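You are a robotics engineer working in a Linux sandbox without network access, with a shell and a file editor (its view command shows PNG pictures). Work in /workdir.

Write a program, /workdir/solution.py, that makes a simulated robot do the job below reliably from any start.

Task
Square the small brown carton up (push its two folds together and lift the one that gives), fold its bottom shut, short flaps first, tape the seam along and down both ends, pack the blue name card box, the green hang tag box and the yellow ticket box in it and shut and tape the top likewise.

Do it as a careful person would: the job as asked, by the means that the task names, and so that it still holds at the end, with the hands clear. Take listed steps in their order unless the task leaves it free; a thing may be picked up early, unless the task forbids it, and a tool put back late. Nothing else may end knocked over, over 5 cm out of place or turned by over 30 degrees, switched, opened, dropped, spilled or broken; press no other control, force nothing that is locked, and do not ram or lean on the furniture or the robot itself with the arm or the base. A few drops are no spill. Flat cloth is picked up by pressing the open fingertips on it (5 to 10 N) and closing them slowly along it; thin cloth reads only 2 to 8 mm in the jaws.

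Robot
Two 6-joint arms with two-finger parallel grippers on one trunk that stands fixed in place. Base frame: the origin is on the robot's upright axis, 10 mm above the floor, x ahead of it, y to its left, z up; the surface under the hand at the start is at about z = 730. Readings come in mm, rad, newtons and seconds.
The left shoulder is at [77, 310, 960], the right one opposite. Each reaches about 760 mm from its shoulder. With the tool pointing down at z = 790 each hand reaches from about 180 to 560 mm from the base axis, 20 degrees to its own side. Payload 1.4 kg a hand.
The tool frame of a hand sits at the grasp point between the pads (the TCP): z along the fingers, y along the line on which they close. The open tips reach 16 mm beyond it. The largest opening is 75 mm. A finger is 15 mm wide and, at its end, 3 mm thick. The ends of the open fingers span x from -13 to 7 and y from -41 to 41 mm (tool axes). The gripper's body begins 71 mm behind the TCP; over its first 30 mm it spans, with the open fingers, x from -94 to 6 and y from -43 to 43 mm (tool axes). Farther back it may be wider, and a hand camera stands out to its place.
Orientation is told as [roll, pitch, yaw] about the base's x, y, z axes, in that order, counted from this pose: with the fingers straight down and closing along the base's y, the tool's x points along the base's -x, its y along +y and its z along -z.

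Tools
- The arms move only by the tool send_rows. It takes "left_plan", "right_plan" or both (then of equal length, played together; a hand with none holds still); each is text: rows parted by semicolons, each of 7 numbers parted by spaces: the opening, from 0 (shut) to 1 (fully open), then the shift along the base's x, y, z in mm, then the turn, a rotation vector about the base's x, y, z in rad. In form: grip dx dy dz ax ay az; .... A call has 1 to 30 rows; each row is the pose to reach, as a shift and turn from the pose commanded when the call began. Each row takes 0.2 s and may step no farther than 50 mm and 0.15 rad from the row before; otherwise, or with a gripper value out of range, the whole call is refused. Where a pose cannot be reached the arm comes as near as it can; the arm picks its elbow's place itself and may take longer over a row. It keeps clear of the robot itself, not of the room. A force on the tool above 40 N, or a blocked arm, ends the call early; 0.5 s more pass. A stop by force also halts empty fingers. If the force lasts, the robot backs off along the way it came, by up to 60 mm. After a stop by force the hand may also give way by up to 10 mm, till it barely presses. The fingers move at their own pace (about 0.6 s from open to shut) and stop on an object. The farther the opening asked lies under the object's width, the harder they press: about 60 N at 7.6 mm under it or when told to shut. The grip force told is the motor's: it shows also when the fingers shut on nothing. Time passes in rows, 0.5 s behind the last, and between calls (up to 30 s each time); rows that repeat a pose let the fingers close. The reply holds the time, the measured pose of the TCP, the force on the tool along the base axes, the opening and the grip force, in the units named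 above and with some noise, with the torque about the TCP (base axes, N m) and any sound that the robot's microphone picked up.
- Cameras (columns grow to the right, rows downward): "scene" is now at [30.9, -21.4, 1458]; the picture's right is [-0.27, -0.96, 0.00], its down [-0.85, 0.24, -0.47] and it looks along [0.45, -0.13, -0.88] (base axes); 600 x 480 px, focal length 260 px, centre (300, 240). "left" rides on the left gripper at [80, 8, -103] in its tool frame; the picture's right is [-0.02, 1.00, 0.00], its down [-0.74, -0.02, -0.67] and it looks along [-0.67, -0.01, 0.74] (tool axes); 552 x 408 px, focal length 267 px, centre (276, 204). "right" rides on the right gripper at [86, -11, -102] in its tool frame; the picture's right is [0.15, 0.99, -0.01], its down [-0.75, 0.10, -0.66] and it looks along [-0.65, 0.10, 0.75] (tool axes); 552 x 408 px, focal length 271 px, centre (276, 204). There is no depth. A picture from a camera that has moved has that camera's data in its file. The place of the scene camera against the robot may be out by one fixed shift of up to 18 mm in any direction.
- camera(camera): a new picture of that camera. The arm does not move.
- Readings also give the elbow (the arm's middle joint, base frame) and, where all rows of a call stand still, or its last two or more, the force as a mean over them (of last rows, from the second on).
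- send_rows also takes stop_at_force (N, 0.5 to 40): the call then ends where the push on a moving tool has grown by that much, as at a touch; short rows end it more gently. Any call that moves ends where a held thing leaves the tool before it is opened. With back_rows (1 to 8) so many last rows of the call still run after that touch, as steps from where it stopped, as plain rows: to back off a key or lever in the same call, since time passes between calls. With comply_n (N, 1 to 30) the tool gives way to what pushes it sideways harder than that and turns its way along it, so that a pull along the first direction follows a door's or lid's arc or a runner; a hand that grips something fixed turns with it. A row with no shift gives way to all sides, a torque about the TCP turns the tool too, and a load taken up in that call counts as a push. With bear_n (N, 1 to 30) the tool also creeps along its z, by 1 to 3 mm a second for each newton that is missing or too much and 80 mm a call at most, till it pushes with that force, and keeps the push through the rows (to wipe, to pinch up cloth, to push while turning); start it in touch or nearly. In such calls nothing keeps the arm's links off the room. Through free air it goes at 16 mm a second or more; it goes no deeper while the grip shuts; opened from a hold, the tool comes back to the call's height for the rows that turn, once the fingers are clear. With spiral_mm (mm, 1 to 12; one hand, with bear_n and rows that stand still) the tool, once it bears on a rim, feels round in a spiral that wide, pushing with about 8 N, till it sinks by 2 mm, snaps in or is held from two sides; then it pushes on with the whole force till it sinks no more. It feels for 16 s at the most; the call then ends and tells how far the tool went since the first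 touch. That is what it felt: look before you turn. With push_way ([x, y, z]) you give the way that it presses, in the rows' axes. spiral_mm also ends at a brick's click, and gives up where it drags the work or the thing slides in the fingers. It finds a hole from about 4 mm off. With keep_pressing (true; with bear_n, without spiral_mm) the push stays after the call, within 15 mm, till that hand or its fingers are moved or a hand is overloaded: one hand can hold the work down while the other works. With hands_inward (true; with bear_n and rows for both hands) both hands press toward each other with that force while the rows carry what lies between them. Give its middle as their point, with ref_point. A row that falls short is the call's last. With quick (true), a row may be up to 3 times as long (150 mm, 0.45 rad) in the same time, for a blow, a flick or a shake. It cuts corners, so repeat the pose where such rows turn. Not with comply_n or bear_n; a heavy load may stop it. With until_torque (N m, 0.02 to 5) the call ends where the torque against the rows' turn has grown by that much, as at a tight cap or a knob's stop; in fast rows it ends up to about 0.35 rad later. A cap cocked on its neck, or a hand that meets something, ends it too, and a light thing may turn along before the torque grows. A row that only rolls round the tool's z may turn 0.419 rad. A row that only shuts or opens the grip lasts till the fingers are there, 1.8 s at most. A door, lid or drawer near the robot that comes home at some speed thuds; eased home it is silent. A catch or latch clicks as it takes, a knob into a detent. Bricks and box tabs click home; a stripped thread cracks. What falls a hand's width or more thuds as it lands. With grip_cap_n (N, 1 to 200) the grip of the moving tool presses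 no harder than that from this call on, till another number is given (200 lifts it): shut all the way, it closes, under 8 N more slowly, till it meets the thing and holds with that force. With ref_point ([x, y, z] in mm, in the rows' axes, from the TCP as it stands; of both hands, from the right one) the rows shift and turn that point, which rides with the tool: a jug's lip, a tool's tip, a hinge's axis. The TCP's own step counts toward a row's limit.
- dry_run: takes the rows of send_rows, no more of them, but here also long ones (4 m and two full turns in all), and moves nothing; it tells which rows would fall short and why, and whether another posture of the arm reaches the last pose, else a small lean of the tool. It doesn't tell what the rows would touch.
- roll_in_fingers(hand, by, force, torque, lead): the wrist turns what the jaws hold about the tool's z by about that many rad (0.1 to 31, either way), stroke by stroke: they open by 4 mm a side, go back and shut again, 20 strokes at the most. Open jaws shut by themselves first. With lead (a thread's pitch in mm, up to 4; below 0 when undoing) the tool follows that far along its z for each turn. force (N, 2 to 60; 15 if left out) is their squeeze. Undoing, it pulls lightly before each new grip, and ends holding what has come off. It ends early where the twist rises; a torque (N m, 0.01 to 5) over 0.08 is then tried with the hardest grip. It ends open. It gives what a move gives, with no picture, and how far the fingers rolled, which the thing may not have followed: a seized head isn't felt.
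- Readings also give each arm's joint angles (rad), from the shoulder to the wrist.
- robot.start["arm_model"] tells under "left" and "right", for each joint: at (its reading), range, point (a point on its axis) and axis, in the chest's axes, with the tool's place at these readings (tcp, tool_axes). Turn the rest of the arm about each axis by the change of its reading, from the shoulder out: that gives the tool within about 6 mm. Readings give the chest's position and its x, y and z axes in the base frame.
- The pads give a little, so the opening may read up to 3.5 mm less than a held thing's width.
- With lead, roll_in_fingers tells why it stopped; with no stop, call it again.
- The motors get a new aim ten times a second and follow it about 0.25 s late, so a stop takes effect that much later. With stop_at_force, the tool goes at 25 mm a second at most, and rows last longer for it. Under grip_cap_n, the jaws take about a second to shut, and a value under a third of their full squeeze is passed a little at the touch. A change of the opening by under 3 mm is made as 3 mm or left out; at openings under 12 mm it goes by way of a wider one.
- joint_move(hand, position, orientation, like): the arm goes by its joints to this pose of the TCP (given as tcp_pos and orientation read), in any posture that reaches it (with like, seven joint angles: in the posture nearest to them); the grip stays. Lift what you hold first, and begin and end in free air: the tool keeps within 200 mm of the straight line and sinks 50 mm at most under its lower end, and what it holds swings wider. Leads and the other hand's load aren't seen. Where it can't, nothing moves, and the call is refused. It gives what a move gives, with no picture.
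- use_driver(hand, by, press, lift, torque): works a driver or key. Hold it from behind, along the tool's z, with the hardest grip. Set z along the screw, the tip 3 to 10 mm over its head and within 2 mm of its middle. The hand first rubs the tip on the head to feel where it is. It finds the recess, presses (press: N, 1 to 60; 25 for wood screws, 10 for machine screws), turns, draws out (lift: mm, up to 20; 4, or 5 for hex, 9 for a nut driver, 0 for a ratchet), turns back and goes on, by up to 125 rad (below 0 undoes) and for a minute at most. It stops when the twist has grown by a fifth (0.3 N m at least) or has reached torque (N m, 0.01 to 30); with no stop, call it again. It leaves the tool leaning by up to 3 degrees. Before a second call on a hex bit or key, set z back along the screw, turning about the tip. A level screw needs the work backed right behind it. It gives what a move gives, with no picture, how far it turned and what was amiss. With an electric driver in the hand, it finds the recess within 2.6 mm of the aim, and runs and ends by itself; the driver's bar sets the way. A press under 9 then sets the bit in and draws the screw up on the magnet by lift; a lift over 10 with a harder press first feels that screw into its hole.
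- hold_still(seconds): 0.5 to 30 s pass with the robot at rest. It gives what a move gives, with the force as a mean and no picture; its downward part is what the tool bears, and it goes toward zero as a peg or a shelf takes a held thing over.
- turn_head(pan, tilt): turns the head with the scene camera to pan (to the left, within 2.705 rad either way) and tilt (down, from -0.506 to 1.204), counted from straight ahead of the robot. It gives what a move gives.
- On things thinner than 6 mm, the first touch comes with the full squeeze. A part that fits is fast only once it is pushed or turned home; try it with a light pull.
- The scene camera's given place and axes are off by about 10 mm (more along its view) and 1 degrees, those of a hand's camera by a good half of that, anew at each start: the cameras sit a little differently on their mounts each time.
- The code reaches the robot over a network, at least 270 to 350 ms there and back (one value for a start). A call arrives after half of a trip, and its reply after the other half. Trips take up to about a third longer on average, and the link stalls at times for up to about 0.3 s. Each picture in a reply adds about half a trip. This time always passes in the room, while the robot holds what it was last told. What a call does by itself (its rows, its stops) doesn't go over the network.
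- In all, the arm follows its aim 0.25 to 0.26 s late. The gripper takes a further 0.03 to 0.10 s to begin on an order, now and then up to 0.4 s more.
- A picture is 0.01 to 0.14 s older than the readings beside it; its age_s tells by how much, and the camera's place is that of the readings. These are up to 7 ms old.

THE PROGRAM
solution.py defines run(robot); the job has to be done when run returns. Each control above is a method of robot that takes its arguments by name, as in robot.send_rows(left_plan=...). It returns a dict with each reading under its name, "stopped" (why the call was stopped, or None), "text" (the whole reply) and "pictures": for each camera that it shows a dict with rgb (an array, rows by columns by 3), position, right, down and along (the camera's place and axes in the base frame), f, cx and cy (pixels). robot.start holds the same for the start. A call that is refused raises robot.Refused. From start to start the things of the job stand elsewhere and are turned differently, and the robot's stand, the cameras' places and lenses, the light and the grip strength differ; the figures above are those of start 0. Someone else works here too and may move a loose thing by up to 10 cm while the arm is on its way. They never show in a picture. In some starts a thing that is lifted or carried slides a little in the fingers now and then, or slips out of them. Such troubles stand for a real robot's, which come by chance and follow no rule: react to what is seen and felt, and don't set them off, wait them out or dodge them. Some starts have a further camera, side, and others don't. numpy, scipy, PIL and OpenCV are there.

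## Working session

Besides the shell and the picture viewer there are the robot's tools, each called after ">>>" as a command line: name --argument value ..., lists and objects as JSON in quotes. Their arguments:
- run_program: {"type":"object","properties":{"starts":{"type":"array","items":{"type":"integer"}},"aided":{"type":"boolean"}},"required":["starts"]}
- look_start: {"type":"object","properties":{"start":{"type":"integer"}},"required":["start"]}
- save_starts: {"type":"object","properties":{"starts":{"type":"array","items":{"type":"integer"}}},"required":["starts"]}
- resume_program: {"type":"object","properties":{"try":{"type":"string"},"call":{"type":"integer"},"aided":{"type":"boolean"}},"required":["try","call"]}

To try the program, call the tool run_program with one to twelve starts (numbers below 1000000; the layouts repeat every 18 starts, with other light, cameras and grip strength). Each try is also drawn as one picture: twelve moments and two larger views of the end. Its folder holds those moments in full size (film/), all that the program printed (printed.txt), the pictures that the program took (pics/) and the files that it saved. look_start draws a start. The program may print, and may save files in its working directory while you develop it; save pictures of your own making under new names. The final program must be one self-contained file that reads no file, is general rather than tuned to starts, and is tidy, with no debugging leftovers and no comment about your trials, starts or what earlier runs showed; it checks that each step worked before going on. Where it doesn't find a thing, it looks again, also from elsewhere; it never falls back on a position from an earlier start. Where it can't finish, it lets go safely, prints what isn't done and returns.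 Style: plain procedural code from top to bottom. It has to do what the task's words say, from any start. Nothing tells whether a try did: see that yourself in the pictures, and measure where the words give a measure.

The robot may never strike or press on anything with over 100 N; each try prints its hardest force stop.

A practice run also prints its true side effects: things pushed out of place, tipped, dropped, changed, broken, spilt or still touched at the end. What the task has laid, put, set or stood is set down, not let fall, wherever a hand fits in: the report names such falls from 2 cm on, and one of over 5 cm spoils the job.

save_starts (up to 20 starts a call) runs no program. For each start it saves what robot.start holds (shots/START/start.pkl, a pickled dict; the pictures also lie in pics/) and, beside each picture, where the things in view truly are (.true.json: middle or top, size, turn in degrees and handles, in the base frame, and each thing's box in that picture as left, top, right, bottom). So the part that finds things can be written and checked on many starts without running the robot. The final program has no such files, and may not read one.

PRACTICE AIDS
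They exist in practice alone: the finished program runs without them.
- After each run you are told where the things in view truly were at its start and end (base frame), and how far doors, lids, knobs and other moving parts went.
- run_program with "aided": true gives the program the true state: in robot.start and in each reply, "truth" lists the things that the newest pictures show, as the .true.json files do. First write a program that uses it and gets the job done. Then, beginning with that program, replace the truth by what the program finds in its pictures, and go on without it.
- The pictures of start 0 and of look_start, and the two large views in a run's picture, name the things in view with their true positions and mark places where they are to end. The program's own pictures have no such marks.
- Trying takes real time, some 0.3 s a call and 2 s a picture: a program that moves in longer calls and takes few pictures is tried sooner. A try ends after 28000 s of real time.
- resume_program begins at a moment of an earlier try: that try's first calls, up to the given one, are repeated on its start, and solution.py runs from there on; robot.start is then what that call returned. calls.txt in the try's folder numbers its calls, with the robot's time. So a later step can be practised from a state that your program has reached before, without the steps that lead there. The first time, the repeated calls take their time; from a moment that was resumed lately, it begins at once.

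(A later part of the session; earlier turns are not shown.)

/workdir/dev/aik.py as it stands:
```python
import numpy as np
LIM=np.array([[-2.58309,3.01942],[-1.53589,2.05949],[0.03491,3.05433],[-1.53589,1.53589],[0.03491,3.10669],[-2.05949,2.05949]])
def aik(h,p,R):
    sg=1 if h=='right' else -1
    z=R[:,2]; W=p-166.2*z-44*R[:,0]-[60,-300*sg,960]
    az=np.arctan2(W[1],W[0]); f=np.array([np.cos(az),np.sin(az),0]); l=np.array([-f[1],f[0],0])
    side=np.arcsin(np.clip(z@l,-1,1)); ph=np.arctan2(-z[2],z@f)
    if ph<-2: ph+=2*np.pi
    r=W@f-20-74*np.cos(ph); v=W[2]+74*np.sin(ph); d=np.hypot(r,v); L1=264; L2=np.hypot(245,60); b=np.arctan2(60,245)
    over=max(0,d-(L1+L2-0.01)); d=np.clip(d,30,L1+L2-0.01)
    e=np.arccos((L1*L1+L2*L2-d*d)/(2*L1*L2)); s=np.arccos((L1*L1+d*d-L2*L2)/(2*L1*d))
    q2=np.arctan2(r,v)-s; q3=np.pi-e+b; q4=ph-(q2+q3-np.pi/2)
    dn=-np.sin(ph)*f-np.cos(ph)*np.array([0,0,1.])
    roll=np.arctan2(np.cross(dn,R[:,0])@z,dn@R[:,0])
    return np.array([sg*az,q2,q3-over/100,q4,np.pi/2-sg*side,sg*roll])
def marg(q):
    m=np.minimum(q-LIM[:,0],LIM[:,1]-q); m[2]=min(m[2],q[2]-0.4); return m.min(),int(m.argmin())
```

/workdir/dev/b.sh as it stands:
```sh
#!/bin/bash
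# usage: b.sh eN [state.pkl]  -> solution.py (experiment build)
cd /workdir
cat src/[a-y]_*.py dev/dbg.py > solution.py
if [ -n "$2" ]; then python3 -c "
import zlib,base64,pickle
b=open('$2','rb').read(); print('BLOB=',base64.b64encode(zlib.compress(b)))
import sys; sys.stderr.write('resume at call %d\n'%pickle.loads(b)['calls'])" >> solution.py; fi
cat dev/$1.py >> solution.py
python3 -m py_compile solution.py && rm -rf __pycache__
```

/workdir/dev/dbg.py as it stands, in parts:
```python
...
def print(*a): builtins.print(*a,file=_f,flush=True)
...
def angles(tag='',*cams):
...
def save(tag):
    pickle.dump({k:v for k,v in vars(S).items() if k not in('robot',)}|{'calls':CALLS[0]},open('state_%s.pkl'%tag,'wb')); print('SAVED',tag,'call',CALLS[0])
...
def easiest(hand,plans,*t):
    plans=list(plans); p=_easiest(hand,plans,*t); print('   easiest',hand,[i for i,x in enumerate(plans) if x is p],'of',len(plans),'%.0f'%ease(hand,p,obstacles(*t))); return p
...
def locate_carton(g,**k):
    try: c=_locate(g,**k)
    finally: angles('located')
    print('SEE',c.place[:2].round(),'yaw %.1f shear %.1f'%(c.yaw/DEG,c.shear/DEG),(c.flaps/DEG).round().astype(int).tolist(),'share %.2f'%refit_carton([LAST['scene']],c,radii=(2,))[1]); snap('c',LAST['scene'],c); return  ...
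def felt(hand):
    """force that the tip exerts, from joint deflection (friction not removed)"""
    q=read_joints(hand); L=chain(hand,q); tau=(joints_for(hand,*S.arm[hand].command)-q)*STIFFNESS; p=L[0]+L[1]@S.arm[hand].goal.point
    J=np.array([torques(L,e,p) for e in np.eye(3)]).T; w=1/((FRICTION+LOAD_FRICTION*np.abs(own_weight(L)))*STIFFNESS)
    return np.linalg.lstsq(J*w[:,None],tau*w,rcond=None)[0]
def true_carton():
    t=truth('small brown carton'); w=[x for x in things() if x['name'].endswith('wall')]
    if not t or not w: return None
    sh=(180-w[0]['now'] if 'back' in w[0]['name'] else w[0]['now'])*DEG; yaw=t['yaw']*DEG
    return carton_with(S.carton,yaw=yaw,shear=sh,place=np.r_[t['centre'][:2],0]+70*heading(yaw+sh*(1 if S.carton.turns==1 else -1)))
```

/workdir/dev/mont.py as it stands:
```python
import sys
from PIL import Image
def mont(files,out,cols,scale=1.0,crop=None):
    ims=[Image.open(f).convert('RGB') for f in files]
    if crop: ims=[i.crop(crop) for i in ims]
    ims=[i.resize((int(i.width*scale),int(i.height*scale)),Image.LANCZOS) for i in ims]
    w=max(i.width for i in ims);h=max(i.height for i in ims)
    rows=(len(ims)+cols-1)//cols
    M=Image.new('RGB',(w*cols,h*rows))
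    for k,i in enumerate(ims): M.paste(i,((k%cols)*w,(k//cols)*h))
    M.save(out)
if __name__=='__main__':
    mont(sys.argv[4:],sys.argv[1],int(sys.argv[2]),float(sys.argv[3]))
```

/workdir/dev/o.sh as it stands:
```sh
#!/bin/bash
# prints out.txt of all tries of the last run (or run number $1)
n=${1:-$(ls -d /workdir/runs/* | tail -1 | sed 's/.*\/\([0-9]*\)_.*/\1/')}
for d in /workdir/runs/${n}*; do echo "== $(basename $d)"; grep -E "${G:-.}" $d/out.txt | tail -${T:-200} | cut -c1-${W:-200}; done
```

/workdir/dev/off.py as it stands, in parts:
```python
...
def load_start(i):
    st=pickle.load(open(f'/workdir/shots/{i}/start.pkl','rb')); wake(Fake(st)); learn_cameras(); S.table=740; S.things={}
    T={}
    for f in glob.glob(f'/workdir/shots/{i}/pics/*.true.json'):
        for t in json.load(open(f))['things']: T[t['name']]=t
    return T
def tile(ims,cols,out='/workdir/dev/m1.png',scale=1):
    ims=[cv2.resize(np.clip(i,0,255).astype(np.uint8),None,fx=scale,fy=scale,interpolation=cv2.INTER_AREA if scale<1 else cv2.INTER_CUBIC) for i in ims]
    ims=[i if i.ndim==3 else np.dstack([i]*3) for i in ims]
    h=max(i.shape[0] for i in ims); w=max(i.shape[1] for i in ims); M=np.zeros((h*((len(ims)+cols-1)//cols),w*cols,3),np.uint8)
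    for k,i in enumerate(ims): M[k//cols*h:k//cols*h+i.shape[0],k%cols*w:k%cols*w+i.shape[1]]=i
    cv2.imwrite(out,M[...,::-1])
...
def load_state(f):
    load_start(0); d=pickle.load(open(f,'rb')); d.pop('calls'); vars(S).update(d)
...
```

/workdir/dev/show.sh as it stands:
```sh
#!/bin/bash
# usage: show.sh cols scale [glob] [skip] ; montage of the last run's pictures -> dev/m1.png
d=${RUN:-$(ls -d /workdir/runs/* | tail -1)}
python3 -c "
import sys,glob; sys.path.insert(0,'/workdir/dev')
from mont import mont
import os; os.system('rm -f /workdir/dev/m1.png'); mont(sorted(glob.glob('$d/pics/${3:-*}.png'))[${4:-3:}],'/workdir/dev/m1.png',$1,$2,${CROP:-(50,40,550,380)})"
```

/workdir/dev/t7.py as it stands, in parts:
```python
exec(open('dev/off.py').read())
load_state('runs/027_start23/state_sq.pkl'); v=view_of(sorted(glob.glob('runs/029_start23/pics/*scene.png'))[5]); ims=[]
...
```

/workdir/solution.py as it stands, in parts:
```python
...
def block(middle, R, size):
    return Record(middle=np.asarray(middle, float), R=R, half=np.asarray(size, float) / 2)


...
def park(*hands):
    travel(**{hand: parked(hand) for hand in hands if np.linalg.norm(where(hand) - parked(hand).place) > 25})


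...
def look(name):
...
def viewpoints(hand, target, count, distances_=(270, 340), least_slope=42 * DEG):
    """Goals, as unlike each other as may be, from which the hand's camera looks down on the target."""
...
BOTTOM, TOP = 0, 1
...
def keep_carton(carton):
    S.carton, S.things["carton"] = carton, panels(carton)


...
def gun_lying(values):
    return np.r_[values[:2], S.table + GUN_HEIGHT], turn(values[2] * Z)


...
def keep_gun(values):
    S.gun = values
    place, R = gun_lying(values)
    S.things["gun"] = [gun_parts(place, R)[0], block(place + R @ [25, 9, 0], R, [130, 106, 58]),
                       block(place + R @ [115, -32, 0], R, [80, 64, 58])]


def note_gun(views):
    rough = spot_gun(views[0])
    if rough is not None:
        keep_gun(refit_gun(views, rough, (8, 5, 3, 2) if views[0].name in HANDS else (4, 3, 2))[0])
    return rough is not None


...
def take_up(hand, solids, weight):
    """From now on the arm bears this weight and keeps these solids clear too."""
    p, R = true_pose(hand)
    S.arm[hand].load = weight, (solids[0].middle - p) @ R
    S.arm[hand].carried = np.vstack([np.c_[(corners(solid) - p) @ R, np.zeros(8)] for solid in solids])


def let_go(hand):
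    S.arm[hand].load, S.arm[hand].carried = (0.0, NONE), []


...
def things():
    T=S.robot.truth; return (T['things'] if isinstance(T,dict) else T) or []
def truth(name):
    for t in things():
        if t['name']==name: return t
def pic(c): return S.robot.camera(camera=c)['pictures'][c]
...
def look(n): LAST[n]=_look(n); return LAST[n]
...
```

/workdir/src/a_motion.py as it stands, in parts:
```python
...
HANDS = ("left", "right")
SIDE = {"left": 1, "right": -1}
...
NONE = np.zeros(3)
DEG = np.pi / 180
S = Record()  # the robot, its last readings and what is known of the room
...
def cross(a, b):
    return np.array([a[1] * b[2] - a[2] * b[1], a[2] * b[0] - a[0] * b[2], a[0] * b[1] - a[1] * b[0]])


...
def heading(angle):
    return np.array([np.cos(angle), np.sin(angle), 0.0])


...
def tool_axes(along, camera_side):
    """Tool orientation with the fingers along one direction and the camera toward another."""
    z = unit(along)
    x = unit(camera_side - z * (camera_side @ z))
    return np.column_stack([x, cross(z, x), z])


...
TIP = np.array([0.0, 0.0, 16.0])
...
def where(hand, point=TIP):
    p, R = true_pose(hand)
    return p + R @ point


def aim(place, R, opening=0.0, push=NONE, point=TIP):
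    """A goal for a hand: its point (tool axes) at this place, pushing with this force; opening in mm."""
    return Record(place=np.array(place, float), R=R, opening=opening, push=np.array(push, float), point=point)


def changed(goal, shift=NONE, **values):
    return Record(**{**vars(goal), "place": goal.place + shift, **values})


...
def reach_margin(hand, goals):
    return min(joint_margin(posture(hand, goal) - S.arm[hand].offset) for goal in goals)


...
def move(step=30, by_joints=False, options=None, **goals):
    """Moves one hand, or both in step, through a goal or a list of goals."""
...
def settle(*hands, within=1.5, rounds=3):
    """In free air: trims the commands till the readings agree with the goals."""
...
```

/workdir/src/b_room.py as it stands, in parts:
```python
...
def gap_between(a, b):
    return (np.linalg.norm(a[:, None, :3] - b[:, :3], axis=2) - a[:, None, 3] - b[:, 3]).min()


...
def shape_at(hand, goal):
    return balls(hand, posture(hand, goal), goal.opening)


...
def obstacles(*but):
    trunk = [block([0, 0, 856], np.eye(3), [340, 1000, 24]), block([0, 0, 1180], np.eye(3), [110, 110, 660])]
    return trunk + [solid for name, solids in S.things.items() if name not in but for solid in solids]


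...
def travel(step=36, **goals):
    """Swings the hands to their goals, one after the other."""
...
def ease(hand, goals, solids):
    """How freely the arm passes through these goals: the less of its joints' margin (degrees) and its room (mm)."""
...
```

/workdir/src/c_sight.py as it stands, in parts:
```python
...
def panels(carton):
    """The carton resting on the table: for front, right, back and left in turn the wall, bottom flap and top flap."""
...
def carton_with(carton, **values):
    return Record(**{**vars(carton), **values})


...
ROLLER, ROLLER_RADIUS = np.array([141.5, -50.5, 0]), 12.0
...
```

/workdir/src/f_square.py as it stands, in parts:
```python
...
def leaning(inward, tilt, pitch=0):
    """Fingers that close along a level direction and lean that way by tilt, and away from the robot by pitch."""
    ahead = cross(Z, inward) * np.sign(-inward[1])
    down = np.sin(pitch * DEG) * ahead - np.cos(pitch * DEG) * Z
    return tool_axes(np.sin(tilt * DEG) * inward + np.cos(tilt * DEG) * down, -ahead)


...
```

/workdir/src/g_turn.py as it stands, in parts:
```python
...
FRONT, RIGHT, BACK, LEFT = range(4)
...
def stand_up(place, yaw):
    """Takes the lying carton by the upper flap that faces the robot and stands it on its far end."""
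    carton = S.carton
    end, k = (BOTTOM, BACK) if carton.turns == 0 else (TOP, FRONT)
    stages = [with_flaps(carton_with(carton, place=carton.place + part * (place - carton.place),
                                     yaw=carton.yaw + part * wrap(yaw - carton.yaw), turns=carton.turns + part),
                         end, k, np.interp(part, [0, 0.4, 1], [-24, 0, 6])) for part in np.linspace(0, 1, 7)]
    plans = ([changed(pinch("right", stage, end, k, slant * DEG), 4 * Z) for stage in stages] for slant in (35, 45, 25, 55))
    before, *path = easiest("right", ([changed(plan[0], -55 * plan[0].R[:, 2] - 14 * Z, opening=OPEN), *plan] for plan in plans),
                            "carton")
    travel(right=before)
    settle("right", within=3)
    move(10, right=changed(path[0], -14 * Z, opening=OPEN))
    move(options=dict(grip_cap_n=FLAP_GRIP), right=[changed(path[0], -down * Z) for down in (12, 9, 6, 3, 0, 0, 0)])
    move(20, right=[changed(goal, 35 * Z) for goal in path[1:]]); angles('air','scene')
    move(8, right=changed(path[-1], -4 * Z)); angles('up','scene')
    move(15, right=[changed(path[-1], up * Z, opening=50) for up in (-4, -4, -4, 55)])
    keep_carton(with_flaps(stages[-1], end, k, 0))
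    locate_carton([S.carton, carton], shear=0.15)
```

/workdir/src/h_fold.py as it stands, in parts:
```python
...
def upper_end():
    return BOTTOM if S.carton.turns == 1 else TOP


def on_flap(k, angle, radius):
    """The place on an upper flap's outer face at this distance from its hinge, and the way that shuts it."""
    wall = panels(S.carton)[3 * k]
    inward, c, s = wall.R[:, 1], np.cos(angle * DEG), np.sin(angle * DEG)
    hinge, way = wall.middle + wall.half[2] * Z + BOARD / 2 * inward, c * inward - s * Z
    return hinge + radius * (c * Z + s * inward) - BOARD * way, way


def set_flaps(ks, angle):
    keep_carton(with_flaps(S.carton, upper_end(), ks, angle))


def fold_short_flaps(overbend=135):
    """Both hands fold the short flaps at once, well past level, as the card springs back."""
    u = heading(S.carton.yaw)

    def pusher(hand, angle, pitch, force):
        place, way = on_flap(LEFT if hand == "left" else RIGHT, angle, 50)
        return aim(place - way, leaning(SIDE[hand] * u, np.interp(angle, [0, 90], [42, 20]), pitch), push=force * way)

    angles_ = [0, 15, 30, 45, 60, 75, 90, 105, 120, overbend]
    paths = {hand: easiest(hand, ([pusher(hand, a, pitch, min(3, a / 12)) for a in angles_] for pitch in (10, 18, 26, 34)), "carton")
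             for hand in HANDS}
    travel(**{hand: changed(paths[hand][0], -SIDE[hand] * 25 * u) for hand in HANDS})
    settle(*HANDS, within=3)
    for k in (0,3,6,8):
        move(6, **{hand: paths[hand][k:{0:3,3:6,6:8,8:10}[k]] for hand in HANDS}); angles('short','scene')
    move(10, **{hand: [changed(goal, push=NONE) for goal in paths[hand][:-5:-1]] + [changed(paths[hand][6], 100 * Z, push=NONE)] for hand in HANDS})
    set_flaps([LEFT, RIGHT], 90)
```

```bash
cd /workdir
cat > dev/e11.py <<'EOF'
def main(robot):
    VERB[0]=0; locate_carton([S.carton],shear=.15)
    u = heading(S.carton.yaw)
    def pusher(hand, angle, force):
        place, way = on_flap(LEFT if hand == "left" else RIGHT, angle, 50)
        R=leaning(SIDE[hand] * u, 18, 20)
        return aim(place, R, 28, push=force * way, point=TIP+[0,-14*np.sign(R[:,1]@u*SIDE[hand]),0])
    c=S.carton; S.carton=carton_with(c,shear=np.pi/2)
    A = [0, 15, 30, 45, 60, 75, 90, 105, 120, 135,150]
    paths = {hand: easiest(hand, [[pusher(hand, a, min(2.5, a / 20)) for a in A]], "carton") for hand in HANDS}
    travel(**{hand: changed(paths[hand][0], -SIDE[hand] * 8 * u+45*Z) for hand in HANDS})
    settle(*HANDS, within=3)
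    move(10,**{hand: changed(paths[hand][0], -SIDE[hand] * 8 * u) for hand in HANDS})
    for k in range(1,len(A)):
        move(6, **{hand: paths[hand][k] for hand in HANDS}); angles('short%d'%A[k],'scene'); c=true_carton()
        if c: print('      ',*[(h[0],((where(h,S.arm[h].goal.point)-w.middle)@w.R-[0,2,42]).round(),felt(h).round(1)) for h,w in zip(HANDS,panels(c)[9::-6])])
    move(10, **{hand: [changed(goal, push=NONE) for goal in paths[hand][:-6:-1]] + [changed(paths[hand][6], 80 * Z-SIDE[hand]*50*u, push=NONE)] for hand in HANDS})
    angles('off','scene'); set_flaps([LEFT, RIGHT], 70)
    locate_carton([S.carton],shear=0.1,flaps=[[.2]*4,[0]*4]); save('short')
EOF
dev/b.sh e11 runs/030_start22/state_up.pkl
```

```text
resume at call 103
```

>>> resume_program --try "030_start22" --call 103 --aided true

```text
start 22: the program ran to its end; ended at 317 s after 29 calls; force stops 0; side effects: none; picture: runs/034_start22/film.png
truly, at the start (base frame, mm): small brown carton middle [332.0, -135.0, 739.0], turned -93.0 degrees; blue name card box middle [216.0, 116.0, 753.0], turned -56.0 degrees; small brown carton inside top [293.0, -133.0, 810.0], turned -93.0 degrees; green hang tag box middle [467.0, 127.0, 753.0], turned -155.0 degrees; yellow ticket box middle [349.0, 198.0, 753.0], turned 151.0 degrees; small brown carton left bottom flap middle [257.0, -91.0, 745.0], turned to 0.0 degrees (shut 90.0, open 0.0); small brown carton front bottom flap middle [251.0, -131.0, 739.0], turned to 0.0 degrees (shut 90.0, open 0.0); small brown carton left wall middle [334.0, -95.0, 745.0], turned to 2.0 degrees (shut 90.0, open 0.0); small brown carton left top flap middle [412.0, -100.0, 745.0], turned to 0.0 degrees (shut 90.0, open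 0.0); small brown carton front top flap middle [413.0, -140.0, 739.0], turned to 0.0 degrees (shut 90.0, open 0.0); small brown carton back bottom flap middle [243.0, -270.0, 747.0], turned to 0.0 degrees (shut 90.0, open 0.0); small brown carton back wall middle [324.0, -275.0, 747.0], turned to 178.0 degrees (shut 90.0, open 0.0); small brown carton back top flap middle [405.0, -280.0, 747.0], turned to 0.0 degrees (shut 90.0, open 0.0)
truly, at the end (base frame, mm): small brown carton middle [359.0, -21.0, 853.0], turned -101.0 degrees; blue name card box middle [216.0, 116.0, 753.0], turned -56.0 degrees; small brown carton inside top [429.0, -35.0, 893.0], turned -101.0 degrees; green hang tag box middle [502.0, 238.0, 753.0], turned 173.0 degrees; yellow ticket box middle [358.0, 264.0, 753.0], turned 174.0 degrees; red tape gun middle [333.0, -542.0, 766.0], turned 7.0 degrees; small brown carton right bottom flap middle [415.0, -114.0, 902.0], turned to 78.7 degrees (shut 90.0, open 0.0)
truly, parts that move: small brown carton left bottom flap turns from 90 (shut) to 0 (open) degrees: 0 at the start, 0 to 139 on the way, 76.8 at the end; small brown carton front bottom flap turns from 90 (shut) to 0 (open) degrees: 0 at the start, -4.5 to 0 on the way, -1.5 at the end; small brown carton left wall turns from 90 (shut) to 0 (open) degrees: 2 at the start, 2 to 82 on the way, 81.5 at the end; small brown carton left top flap turns from 90 (shut) to 0 (open) degrees: 0 at the start, 0 to 0 on the way, 0 at the end; small brown carton front top flap turns from 90 (shut) to 0 (open) degrees: 0 at the start, -0.4 to 2 on the way, 1.8 at the end; small brown carton back bottom flap turns from 90 (shut) to 0 (open) degrees: 0 at the start, -5 to 0.8 on the way,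 -1.5 at the end; small brown carton back wall turns from 90 (shut) to 0 (open) degrees: 178 at the start, 92.7 to 178 on the way, 92.8 at the end; small brown carton back top flap turns from 90 (shut) to 0 (open) degrees: 0 at the start, 0 to 3.2 on the way, 0.7 at the end
```

```bash
cd /workdir && W=170 dev/o.sh | sed 's/array//g'; CROP='(150,100,450,330)' dev/show.sh 4 1.1 '*scene' 3::2
```

```text
== 034_start22
## 104 located 273.3 S[356 -15 853] y-99 t90
SEE [433. -41.] yaw -99.6 shear 80.1 [[0, 0, 0, 0], [0, 0, 0, 0]] share 0.63
   easiest left [0] of 1 41
   easiest right [0] of 1 37
## 109 short15 285.5 S[359 -17 853] y-100 t90 lbf=7 lw=81 rbf=8 sh=81
       ('l', ([-11.,   0.,  49.]), ([ 0. , -2.7, -2. ])) ('r', ([10.,  4., 47.]), ([ 0.4,  2.4, -2.1]))
## 111 short30 287.4 S[360 -17 853] y-100 t90 lbf=14 lw=81 rbf=14 sh=81
       ('l', ([-10.,   7.,  48.]), ([ 0.2, -4.6, -3.8])) ('r', ([ 9., 10., 46.]), ([ 1. ,  4.5, -4.3]))
## 113 short45 289.4 S[360 -17 853] y-100 t90 btf=2 fbf=-2 lbf=29 lw=81 rbf=27 sh=81
       ('l', ([-10.,  20.,  42.]), ([ 0.6, -5.2, -6.3])) ('r', ([ 9., 20., 42.]), ([ 1.1,  5.2, -6.1]))
## 115 short60 291.3 S[361 -18 853] y-100 t90 bbf=-5 btf=2 fbf=-4 lbf=41 rbf=44 sh=82
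       ('l', ([-10.,  28.,  36.]), ([ 1.6, -5.6, -8.9])) ('r', ([ 9., 31., 35.]), ([ 1.1,  5.2, -9.3]))
## 117 short75 293.2 S[362 -20 853] y-101 t90 bbf=-5 btf=3 fbf=-4 lbf=56 rbf=58 sh=84
       ('l', ([-10.,  37.,  26.]), ([ 1.5, -4.7, -9.3])) ('r', ([10., 38., 26.]), ([ 0.9,  4.5, -9.8]))
## 119 short90 295.2 S[362 -21 853] y-101 t90 bbf=-2 btf=3 fbf=-2 lbf=78 rbf=79 sh=87
       ('l', ([-10.,  46.,   9.]), ([ 0.8, -2.7, -7.2])) ('r', ([ 9., 42., 10.]), ([ 0.8,  3. , -9.1]))
## 121 short105 297.1 S[360 -21 853] y-101 t90 lbf=98 rbf=104 sh=87
       ('l', ([-11.,  46.,  -7.]), ([ 0.8, -1.6, -6.5])) ('r', ([10., 42., -8.]), ([ 0.1,  1.3, -6.1]))
## 123 short120 299.0 S[359 -21 853] y-101 t90 ftf=2 lbf=114 rbf=118 sh=87
       ('l', ([-11.,  41., -20.]), ([ 0.5, -0.5, -4.5])) ('r', ([ 11.,  40., -20.]), ([-0.2,  0.2, -4.3]))
## 125 short135 300.9 S[359 -21 853] y-101 t90 ftf=2 lbf=128 rbf=132 sh=87
       ('l', ([-10.,  34., -31.]), ([ 0.5,  0.2, -3.9])) ('r', ([ 11.,  34., -30.]), ([-0.3, -0.4, -3.9]))
## 127 short150 302.8 S[359 -21 853] y-101 t90 ftf=2 rbf=142 sh=87
       ('l', ([-10.,  29., -39.]), ([ 0.5,  1.5, -2.3])) ('r', ([ 12.,  29., -38.]), ([-0.5, -2. , -1.2]))
## 129 off 308.3 S[359 -21 853] y-101 t90 ftf=2 lbf=77 rbf=79 sh=87
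## 132 located 316.3 S[359 -21 853] y-101 t90 rbf=79
SEE [438. -41.] yaw -101.5 shear 87.0 [[-6, 70, 4, 71], [0, 0, 0, 0]] share 0.69
SAVED short call 132
```

View /workdir/dev/m1.png

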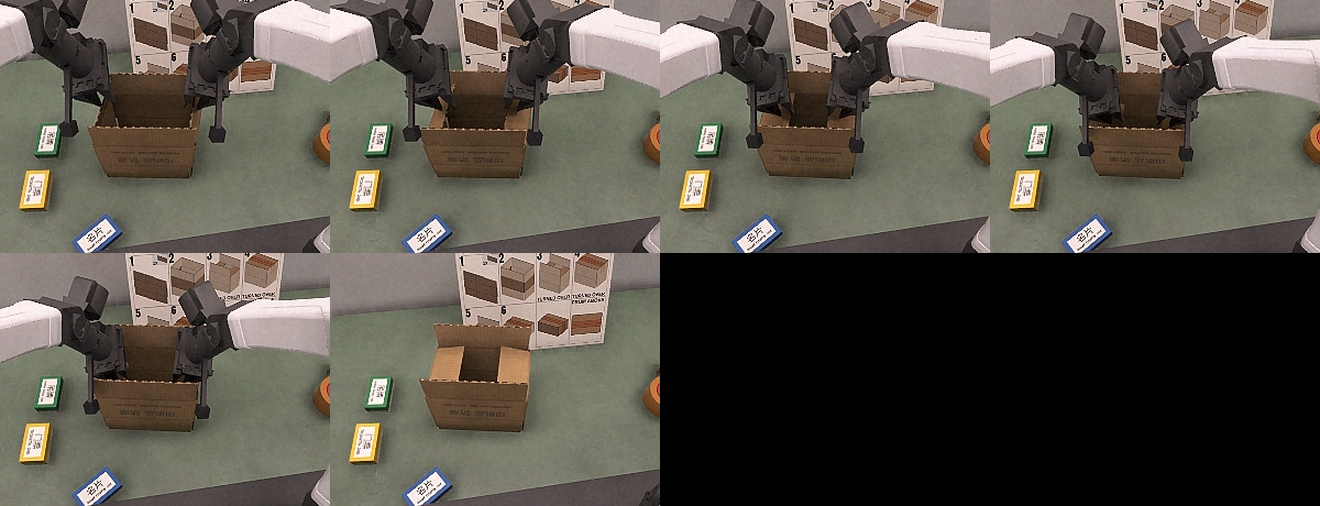

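```bash
cd /workdir
ls runs/013_start30/pics/*.png | tr '\n' ' ' | sed 's/runs\/013_start30\/pics\///g'; cat dev/e4.py | head -50; cat dev/s1.py
```

```text
000_left.png 000_right.png 000_scene.png 003_scene.png 008_right.png 013_right.png 015_right.png 020_right.png 021_scene.png def Rz(a): return rv([0,0,a])
def run(robot):
    init(robot)
    jmove(left=(np.array([260,460,1010.]),R0,0),right=(np.array([200,-300,1010.]),R0,1))
    robot.turn_head(pan=-0.5,tilt=1.05); pic('scene')
    g=truth('tape gun'); c=truth('small brown carton'); print(g,c,[t['name'] for t in (S.last['truth']['things'] if isinstance(S.last['truth'],dict) else S.last['truth'])])
    zt=732; G=Rz(np.radians(34)); gp=np.array([365,-610,zt+29.])
    th=np.radians(22); gx=-62; TG=frame([np.sin(th),0,-np.cos(th)],[0,-1,0]); pg=np.array([gx,-17,0.])
    p=gp+G@pg; R=G@TG
    bias=[np.zeros(6)]; a=S.arm['right']
    def cmd(p,R,g,F=(0,0,0),at=None):
        q,e=a.ik(p,R,aik('right',p,R))
        if e>1: print('IK',e,q)
        _,_,J=a.jac(q); F=np.array(F,float)
        tau=J.T@np.r_[F,np.cross((p if at is None else at)-p,F)]/1000
        return (*a.fk(np.clip(q+bias[0]+tau/KP,a.rng[:,0]+0.03,a.rng[:,1]-0.03)),g),q
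    def settle(p,R,g):
        for k in range(2):
            t,q=cmd(p,R,g); bias[0]+=0.8*(q-joints('right')); move(right=cmd(p,R,g)[0]); rec()
        print('bias',bias[0]*1000)
    jmove(right=(p+100*Z,R,1)); settle(p+100*Z,R,1); pic('right')
    move(right=cmd(p,R,1)[0],step=15); settle(p,R,1); pic('right')
    move(right=cmd(p,R,0)[0]); print(S.last['text']); pic('right')
    move(right=cmd(p+160*Z,R,0)[0],step=15); settle(p+160*Z,R,0); pic('right'); pic('scene')
    def tr(tag):
        T=S.last['truth']; T=T['things'] if isinstance(T,dict) else T
        print('##',tag,[t for t in T if 'tape' in t['name'] or t['name']=='small brown carton'],[l for l in S.last['text'].split('\n') if 'sound' in l.lower() or 'heard' in l.lower()],S.last['right_width'],S.last['right_moment']); rec(tag)
    tr('lifted')
    c={'yaw':-97,'centre':[436.5,-262.5,0]}; cy=np.radians(c['yaw']); u=np.array([np.cos(cy),np.sin(cy),0]); cc=np.array(c['centre']); cc[2]=zt+9; t=-u
    def gun(s,z,pit,F=(0,0,0)):
        pit=np.radians(pit); X=-t*np.cos(pit)-Z*np.sin(pit); Y=-t*np.sin(pit)+Z*np.cos(pit); G=np.column_stack([X,Y,np.cross(X,Y)])
        ro=cc+u*200+t*s+Z*(z+12); return ro+G@(pg-[141.5,-50.5,0]),G@TG,0,F,ro
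    RL=frame(u*0.6-Z*0.8,np.cross(Z,u)); RL=frame(-Z,Rz(-0.9)@[0,1,0])
    jmove(right=cmd(*gun(0,70,70))[0],left=tp(cc-85*u+60*Z,RL)); settle(*gun(0,70,70)[:3]); pic('scene'); pic('right'); tr('above')
    move(left=loaded('left',tp(cc-85*u,RL),-8*Z),step=8); pic('left')
    def st(tag,*a_,step=6,pics=('left',)):
        move(right=cmd(*gun(*a_))[0],step=step,turn=0.06); tr(tag)
        for k in pics: pic(k)
    move(right=cmd(*gun(0,25,70))[0],step=8); settle(*gun(0,25,70)[:3]); tr('near')
    st('press',0,0,70,-4*Z)
    st('roll30',30,0,70,-4*Z)
    st('roll70',70,0,70,-4*Z,pics=('scene','right'))
    st('lift',70,50,70,pics=('scene','right','left'))
    st('lift2',110,50,70,pics=('scene','right'))
    st('down',130,0,70,-4*Z,pics=('scene','right'))
    for pit in (100,125,140,155): st('pit%d'%pit,140,0,pit,-3*Z,step=15,pics=('right',))
    st('up',150,60,155,pics=('scene','right','left'))
    st('up2',60,120,90,step=20,pics=('scene','right','left'))
import sys,pickle; sys.path.insert(0,'dev')
from kin import *
from aik import *
np.set_printoptions(precision=2,suppress=True,linewidth=170)
s=pickle.load(open('shots/0/start.pkl','rb')); Z=np.array([0,0,1.])
def traj(c,gam,th,H,flip,gx=-55,p1=85,p2=35):
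    t=np.array([np.cos(gam),np.sin(gam),0]); out=[]
    for s_,z,pit in ((-130,H-45,p1),(-122,H+12,p1),(-80,H+12,70),(0,H+12,50),(122,H+12,p2),(122,H-55,p2),(122,H-55,60)):
        pit=np.radians(pit); X=-t*np.cos(pit)-Z*np.sin(pit); Y=-t*np.sin(pit)+Z*np.cos(pit); G=np.column_stack([X,Y,np.cross(X,Y)])
        p=c+s_*t+z*Z+G@[gx-141.5,33.5,0]
        out.append((p,G@frame([np.sin(th),0,-np.cos(th)],[0,flip,0])))
    return out
if __name__=='__main__':
  for h in ('left','right'):
    a=Arm(s,h); q=np.array([0.4,0.7,1.1,0.5,0.9,-1.2]); print(aik(h,*a.fk(q))-q)
  for c in ([330,-100,740],[420,0,740],[420,-150,740],[510,-100,740]):
   print(c)
   for flip in (1,-1):
    for th in (-20,0,22,45,90):
        row=[]
        for gam in (50,70,90,110,130,150,170,190,210):
            m=(9,0)
            for H in (161,91):
                for p,R in traj(np.array(c,float),np.radians(gam),np.radians(th),H,flip):
                    m=min(m,marg(aik('right',p,R)))
            row.append('%5.2f/%d'%m)
        print('  flip %2d th %3d'%(flip,th),*row)
```

```bash
cd /workdir && RUN=runs/013_start30 CROP='(60,0,500,330)' dev/show.sh 3 1.0 '*right' 1:7
```

```text
(no output)
```

View /workdir/dev/m1.png

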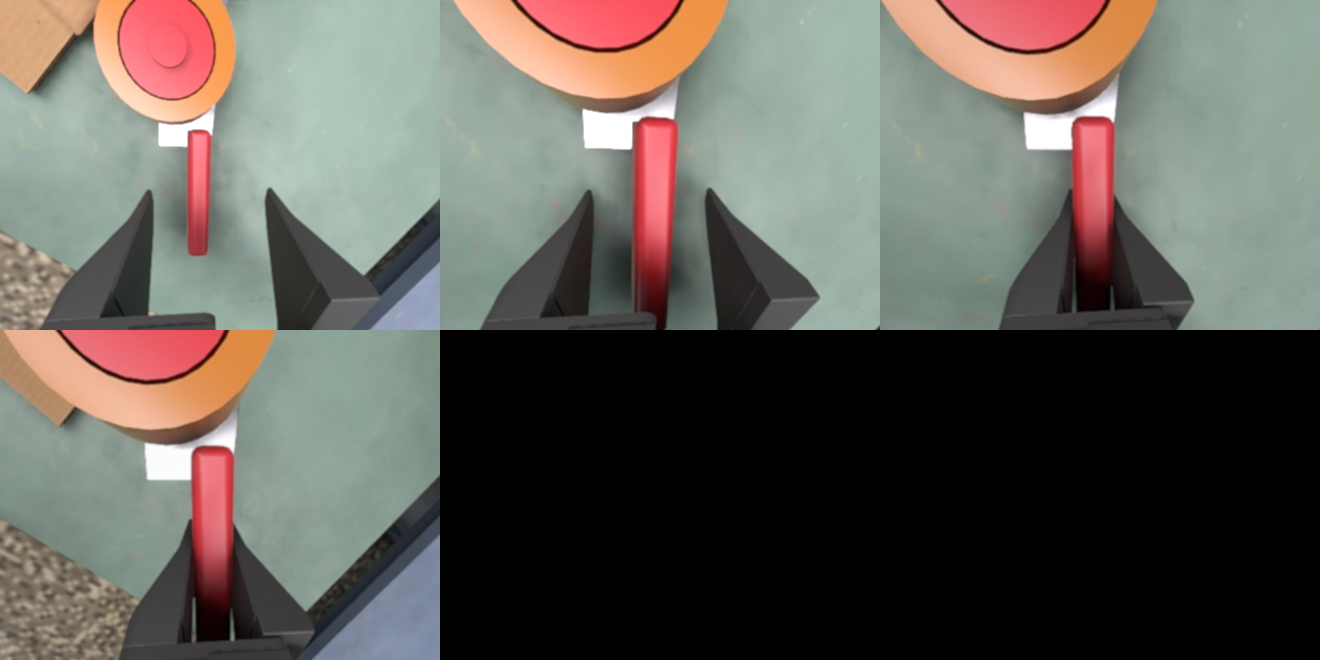

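```bash
cd /workdir && ls runs/014_start30/pics/*left.png runs/013_start30/film runs/014_start30/film| tr '\n' ' ' | sed 's/runs\/014_start30\/pics\///g'; python3 - <<'EOF'
import glob,json,cv2,numpy as np
exec(open('dev/off.py').read())
L=[]
for f in glob.glob('shots/*/pics/*.true.json'):
    for t in json.load(open(f))['things']:
        if 'gun' in t['name']:
            b=[v for k,v in t.items() if 'box' in k][0]; L.append(((b[2]-b[0])*(b[3]-b[1]),f,b)); last=t
L.sort(reverse=True); print(last)
ims=[]
for a,f,b in L[:6]:
    im=cv2.imread(f.replace('.true.json','.png'))[...,::-1]; b=np.array(b,int); c=im[max(0,b[1]-8):b[3]+8,max(0,b[0]-8):b[2]+8]; k=420/max(c.shape); ims.append(cv2.resize(c,None,fx=k,fy=k,interpolation=cv2.INTER_CUBIC))
for f in sorted(glob.glob('runs/014_start30/pics/*left.png'))[-3:]:
    ims.append(cv2.imread(f)[:300,70:490,::-1])
tile(ims,3)
EOF
```

```text
000_left.png 029_left.png 036_left.png 038_left.png 046_left.png 066_left.png 071_left.png  runs/013_start30/film: 00_0s.png 01_5s.png 02_5s.png 03_10s.png 04_10s.png 05_15s.png 06_15s.png 07_23s.png 08_23s.png 09_26s.png 10_26s.png 11_26s.png  runs/014_start30/film: 00_0s.png 01_10s.png 02_23s.png 03_26s.png 04_35s.png 05_46s.png 06_52s.png 07_61s.png 08_72s.png 09_77s.png 10_87s.png 11_88s.png Traceback (most recent call last):
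  File "<stdin>", line 7, in <module>
IndexError: list index out of range
```

View /workdir/dev/m1.png

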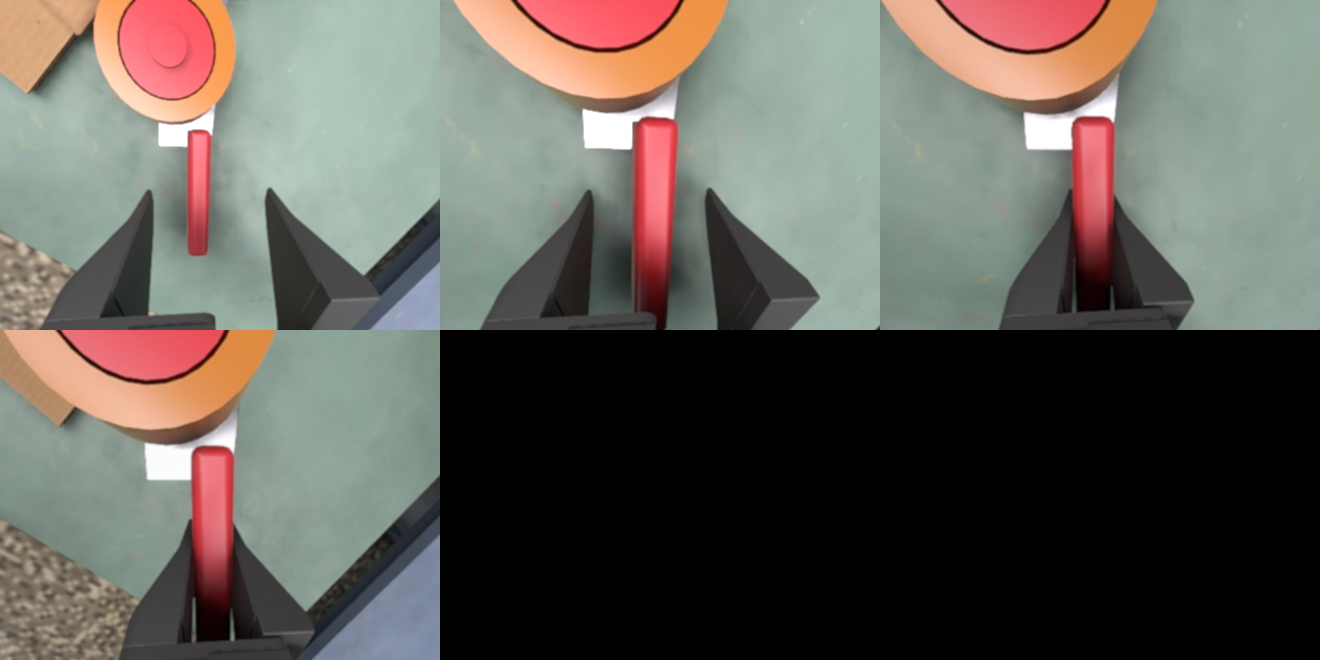

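```bash
cd /workdir && cat > dev/s3.py <<'EOF'
exec(open('dev/off.py').read())
load_state('runs/034_start22/state_short.pkl')
for h in HANDS: S.arm[h].offset=np.zeros(6); S.arm[h].shift=NONE
def gun_axes(t,pit):
    x=-t*np.cos(pit*DEG)-Z*np.sin(pit*DEG); y=-t*np.sin(pit*DEG)+Z*np.cos(pit*DEG); return np.column_stack([x,y,cross(x,y)])
def stroke(c,gam,th,H,gx=-60,p1=80,p2=30,flip=1):
    t=heading(gam*DEG); TG=tool_axes(np.array([np.sin(th*DEG),0,-np.cos(th*DEG)]),flip*X); pt=(ROLLER-[gx,-17,0])@TG; out=[]
    for s,z,pit in ((-135,H-45,p1),(-125,H+12,p1),(-40,H+12,70),(40,H+12,50),(125,H+12,p2),(125,H-55,p2),(125,H-55,60)):
        G=gun_axes(t,pit); g=aim(c+s*t+(S.table+z)*Z,G@TG,20,point=pt)
        B=np.array([[x,-17,0,15] for x in range(-140,-20,25)]+[[38,9,0,58],[100,-35,0,32],[135,-45,0,28]],float)
        g.balls=np.c_[g.place+(B[:,:3]-ROLLER)@G.T,B[:,3]]; out.append(g)
    return out
if __name__=='__main__':
  trunk=obstacles(*S.things)
  for c in ([380,-150],[380,-50],[380,50],[450,-150],[450,-50],[450,50],[520,-100],[520,0]):
    c=np.r_[c,0.]; print(c[:2])
    for th in (-15,0,15,30):
        row=[]
        for gam in range(75,181,15):
            e=min(ease('right',stroke(c,gam,th,H),trunk) for H in (165,98)); s='%4.0f'%e
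            if e>3:
                t=heading(gam*DEG); st=stroke(c,gam,th,165); shapes=[np.vstack([shape_at('right',g),g.balls]) for g in st[4:]]; best=-99
                for a,b in ((-50,0),(-50,50),(20,50),(-90,50)):
                  for tilt in (0,20,40):
                    for az in range(-180,180,45) if tilt else (0,):
                      for cam in range(-180,180,60):
                        g=aim(c+a*t+b*cross(t,Z)+(S.table+165)*Z,tool_axes(np.sin(tilt*DEG)*heading(az*DEG)-np.cos(tilt*DEG)*Z,heading(cam*DEG)))
                        if reach_margin('left',[g])>5*DEG: best=max(best,gap_between(shape_at('left',g),np.vstack(shapes)))
                s+='/%-4.0f'%best
            else: s+='     '
            row.append(s)
        print('  th%3d'%th,*row)
EOF
python3 dev/s3.py
```

```text
[ 380. -150.]
  th-15  -29       -17       -18       -20       -36       -74      -133       -93     
  th  0    3         4/-29     1       -35       -52       -33      -126      -101     
  th 15  -64         7/-52    -2       -29       -75       -52       -13       -39     
  th 30 -104       -63       -12       -23       -74       -65        -6       -14     
[380. -50.]
  th-15  -43       -21       -15       -28       -40       -31       -63      -158     
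  th  0  -32        11/6     -13       -37       -58       -60       -53      -134     
  th 15 -128       -61       -13       -40       -70       -82       -64       -13     
  th 30 -156      -119       -68       -40       -63       -79       -64        -8     
[380.  50.]
  th-15  -63       -29       -14       -33       -48       -47       -26       -51     
  th  0  -84       -53       -16       -43       -62       -72       -66       -49     
  th 15 -185      -126       -57       -44       -68       -82       -86       -65     
  th 30 -208      -174      -125       -62       -68       -86       -69       -65     
[ 450. -150.]
  th-15  -19       -13       -11       -14       -32       -65      -164       -81     
  th  0   13/-24    16/-39    21/-38     7/-17    -9       -34      -129       -98     
  th 15  -54        12/-51    20/-56     6/-26   -12         0       -13       -44     
  th 30 -117       -63         6/-61     6/-38   -16       -40        -8       -47     
[450. -50.]
  th-15  -24       -12        -8        -5       -11       -28       -55       -92     
  th  0  -48       -11        17/-17    -1       -16        -8       -31       -95     
  th 15 -123       -53         6/-37    -6       -24       -34        -4       -13     
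  th 30 -170      -122       -60        -8       -24       -50       -45       -31     
[450.  50.]
  th-15  -76       -40        -4       -11       -10        -8       -24       -44     
  th  0  -99       -64       -23       -12       -23       -28        -6       -24     
  th 15 -189      -112       -56       -13       -31       -37       -30       -15     
  th 30 -222      -179      -118       -52       -36       -38       -56       -39     
[ 520. -100.]
  th-15  -20        -5        -2        -1       -15       -33       -58      -141     
  th  0  -44         2        30/-41    18/-26     3/-24   -14       -37       -49     
  th 15  -89       -36        25/-52    34/-36    24/-24    10/22    -12       -53     
  th 30 -158       -96       -31        24/-56    19/-24   -10       -36       -65     
[520.   0.]
  th-15  -68       -29         2         5/-10    -9       -13       -30       -51     
  th  0  -92       -52        -7        24/-36    18/-14     3/17    -12       -25     
  th 15 -152       -88       -38        17/-43    10/-24    10/17    -13       -45     
  th 30 -210      -154       -87       -24         3/-24   -15       -39       -67     
```

```bash
cd /workdir && python3 - <<'EOF'
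s=open('src/h_fold.py').read()
s=s[:s.index('def fold_short_flaps')]+'''def pad_on_flap(k, angle, radius, R, opening, force, shift=NONE):
    """The fingers astride an upper flap, the outer one's pad on its face. Only the pads grip the card."""
    place, way = on_flap(k, angle, radius)
    outer = -np.sign(R[:, 1] @ on_flap(k, 0, 0)[1])
    return aim(place + shift, R, opening, force * way, TIP + outer * opening / 2 * Y)


def come_astride(paths, ks):
    ready = {hand: changed(paths[hand][0], -8 * on_flap(k, 0, 0)[1]) for hand, k in zip(HANDS, ks)}
    travel(**{hand: changed(ready[hand], 45 * Z) for hand in HANDS})
    settle(*HANDS, within=3)
    move(10, **ready)


def fold_short_flaps():
    """Both hands fold the short flaps at once, and far past level, as the card springs back."""
    keep_carton(carton_with(S.carton, shear=np.pi / 2))
    u = heading(S.carton.yaw)
    paths = {hand: [pad_on_flap(k, angle, np.interp(angle, [90, 165], [50, 46]), leaning(SIDE[hand] * u, tilt, 20), 28, min(2.5, angle / 20))
                    for angle in range(0, 166, 15) for tilt in [np.interp(angle, [110, 165], [18, 6])]]
             for hand, k in zip(HANDS, (LEFT, RIGHT))}
    come_astride(paths, (LEFT, RIGHT))
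    move(6, **paths); angles('short','scene')
    move(10, **{hand: [changed(goal, push=NONE) for goal in paths[hand][:5:-1]]
                + [changed(paths[hand][6], 85 * Z - SIDE[hand] * 50 * u, push=NONE)] for hand in HANDS}); angles('off','scene')
    set_flaps([LEFT, RIGHT], 88)
    locate_carton([S.carton], shear=0.04)


def fold_long_flaps(along):
    """The right hand folds the far flap and the left hand the near one; then the left fingers hold both down."""
    u = heading(S.carton.yaw)
    ahead = cross(Z, u)
    near, far = (FRONT, BACK) if upper_end() == BOTTOM else (BACK, FRONT)

    def axes(hand, tilt, pitch):
        return tool_axes(leaning(SIDE[hand] * u, tilt, pitch)[:, 2], -SIDE[hand] * u)

    paths = {"left": [pad_on_flap(near, angle, 46, axes("left", 35, pitch), opening, force, along * u)
                      for angle, pitch, opening, force in ((0, 15, 28, 0), (15, 15, 28, 2), (30, 15, 28, 4), (42, 15, 28, 5),
                                                           (55, 15, 34, 6), (70, 10, 48, 7), (82, 4, 48, 7), (90, 0, 48, 9))],
             "right": [pad_on_flap(far, angle, 46, axes("right", 50, 0), 28, force, (along + 60) * u)
                       for angle, force in ((0, 0), (18, 2), (36, 4), (54, 5), (70, 6), (84, 7), (90, 7), (90, 7))]}
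    come_astride(paths, (near, far))
    for k in range(1,8):
        move(6, **{h:paths[h][k] for h in HANDS}); angles('long','scene'); print('      ',felt('left'),felt('right'))
    set_flaps([near, far], 90)
    move(10, left=[changed(paths["left"][-1], push=-17 * Z)] * 2,
         right=[changed(paths["right"][-1], shift, push=NONE) for shift in (NONE, 50 * (Z + u))]); angles('held','scene')
'''
open('src/h_fold.py','w').write(s)
s=open('src/g_turn.py').read()
s=s.replace("; angles('air','scene')","").replace("; angles('up','scene')","")
open('src/g_turn.py','w').write(s)
EOF
cat > src/i_tape.py <<'EOF'

# ---------------------------------------------------------------- handling the tape gun

GUN_WEIGHT, GUN_MIDDLE = 4.5, np.array([15.0, -8, 0])
GUN_HOLD = np.array([-58.0, -17, -2])


def gun_grasp(values, way):
    """The hand on the handle of the lying gun, its camera toward the roll (way 1) or away from it (way -1)."""
    place, R = gun_lying(values)
    return aim(place + R @ GUN_HOLD, tool_axes(-Z, way * R[:, 0]), 60, point=-6 * X)


def pick_gun(hand, way):
    grasp = gun_grasp(S.gun, way)
    travel(**{hand: changed(grasp, 70 * Z)})
    settle(hand, within=2)
    move(10, **{hand: grasp})
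    settle(hand, within=2)
    move(options=dict(grip_cap_n=200), **{hand: [changed(grasp, opening=0)] * 5})
    solids = S.things.pop("gun")
    place, R = gun_lying(S.gun)
    take_up(hand, [block(place + R @ GUN_MIDDLE, R, NONE)] + solids, GUN_WEIGHT)
    S.held = Record(roller=grasp.point + (place + R @ ROLLER - grasp.place) @ grasp.R, axes=grasp.R.T @ R)
    move(12, **{hand: changed(grasp, 80 * Z, opening=0)})


def put_gun(hand, values, way):
    put = changed(gun_grasp(values, way), opening=0)
    travel(22, **{hand: changed(put, 60 * Z)})
    settle(hand, within=3)
    move(8, **{hand: put})
    let_go(hand)
    move(12, **{hand: [put] + [changed(put, up * Z, opening=60) for up in (0, 0, 0, 70)]})
    keep_gun(values)


def roller_at(place, way, pitch, push=NONE):
    """The gun's roller at this place, the handle leading along the way and raised by pitch."""
    x = -np.cos(pitch * DEG) * way - np.sin(pitch * DEG) * Z
    z = cross(Z, way)
    return aim(place, np.column_stack([x, cross(z, x), z]) @ S.held.axes.T, 0, push, S.held.roller)
EOF
cat > dev/e13.py <<'EOF'
def main(robot):
    VERB[0]=0; stand_up(np.array([445,-125,0.]),-85*DEG); save('up'); fold_short_flaps(); save('short')
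    place,R=gun_lying(S.gun)
    for g in viewpoints('right',place+R@(ROLLER+[-20,15,0]),4,(165,185),50*DEG): travel(right=g); pic('right')
    pick_gun('right',-1); put_gun('right',S.gun+[0,-10,35*DEG],-1); park('right'); note_gun([look('scene')]); print(S.gun,truth('red tape gun')['centre'],truth('red tape gun')['yaw']); save('staged')
    fold_long_flaps(-45); save('long')
    pick_gun('right',1); angles('gun','scene'); save('gun')
EOF
dev/b.sh e13 runs/027_start22/state_sq.pkl; sed -i 's/VERB\[0\]=0; stand_up(np.array/VERB[0]=0; locate_carton([S.carton],shear=.15); stand_up(np.array/' solution.py
```

```text
resume at call 91
```

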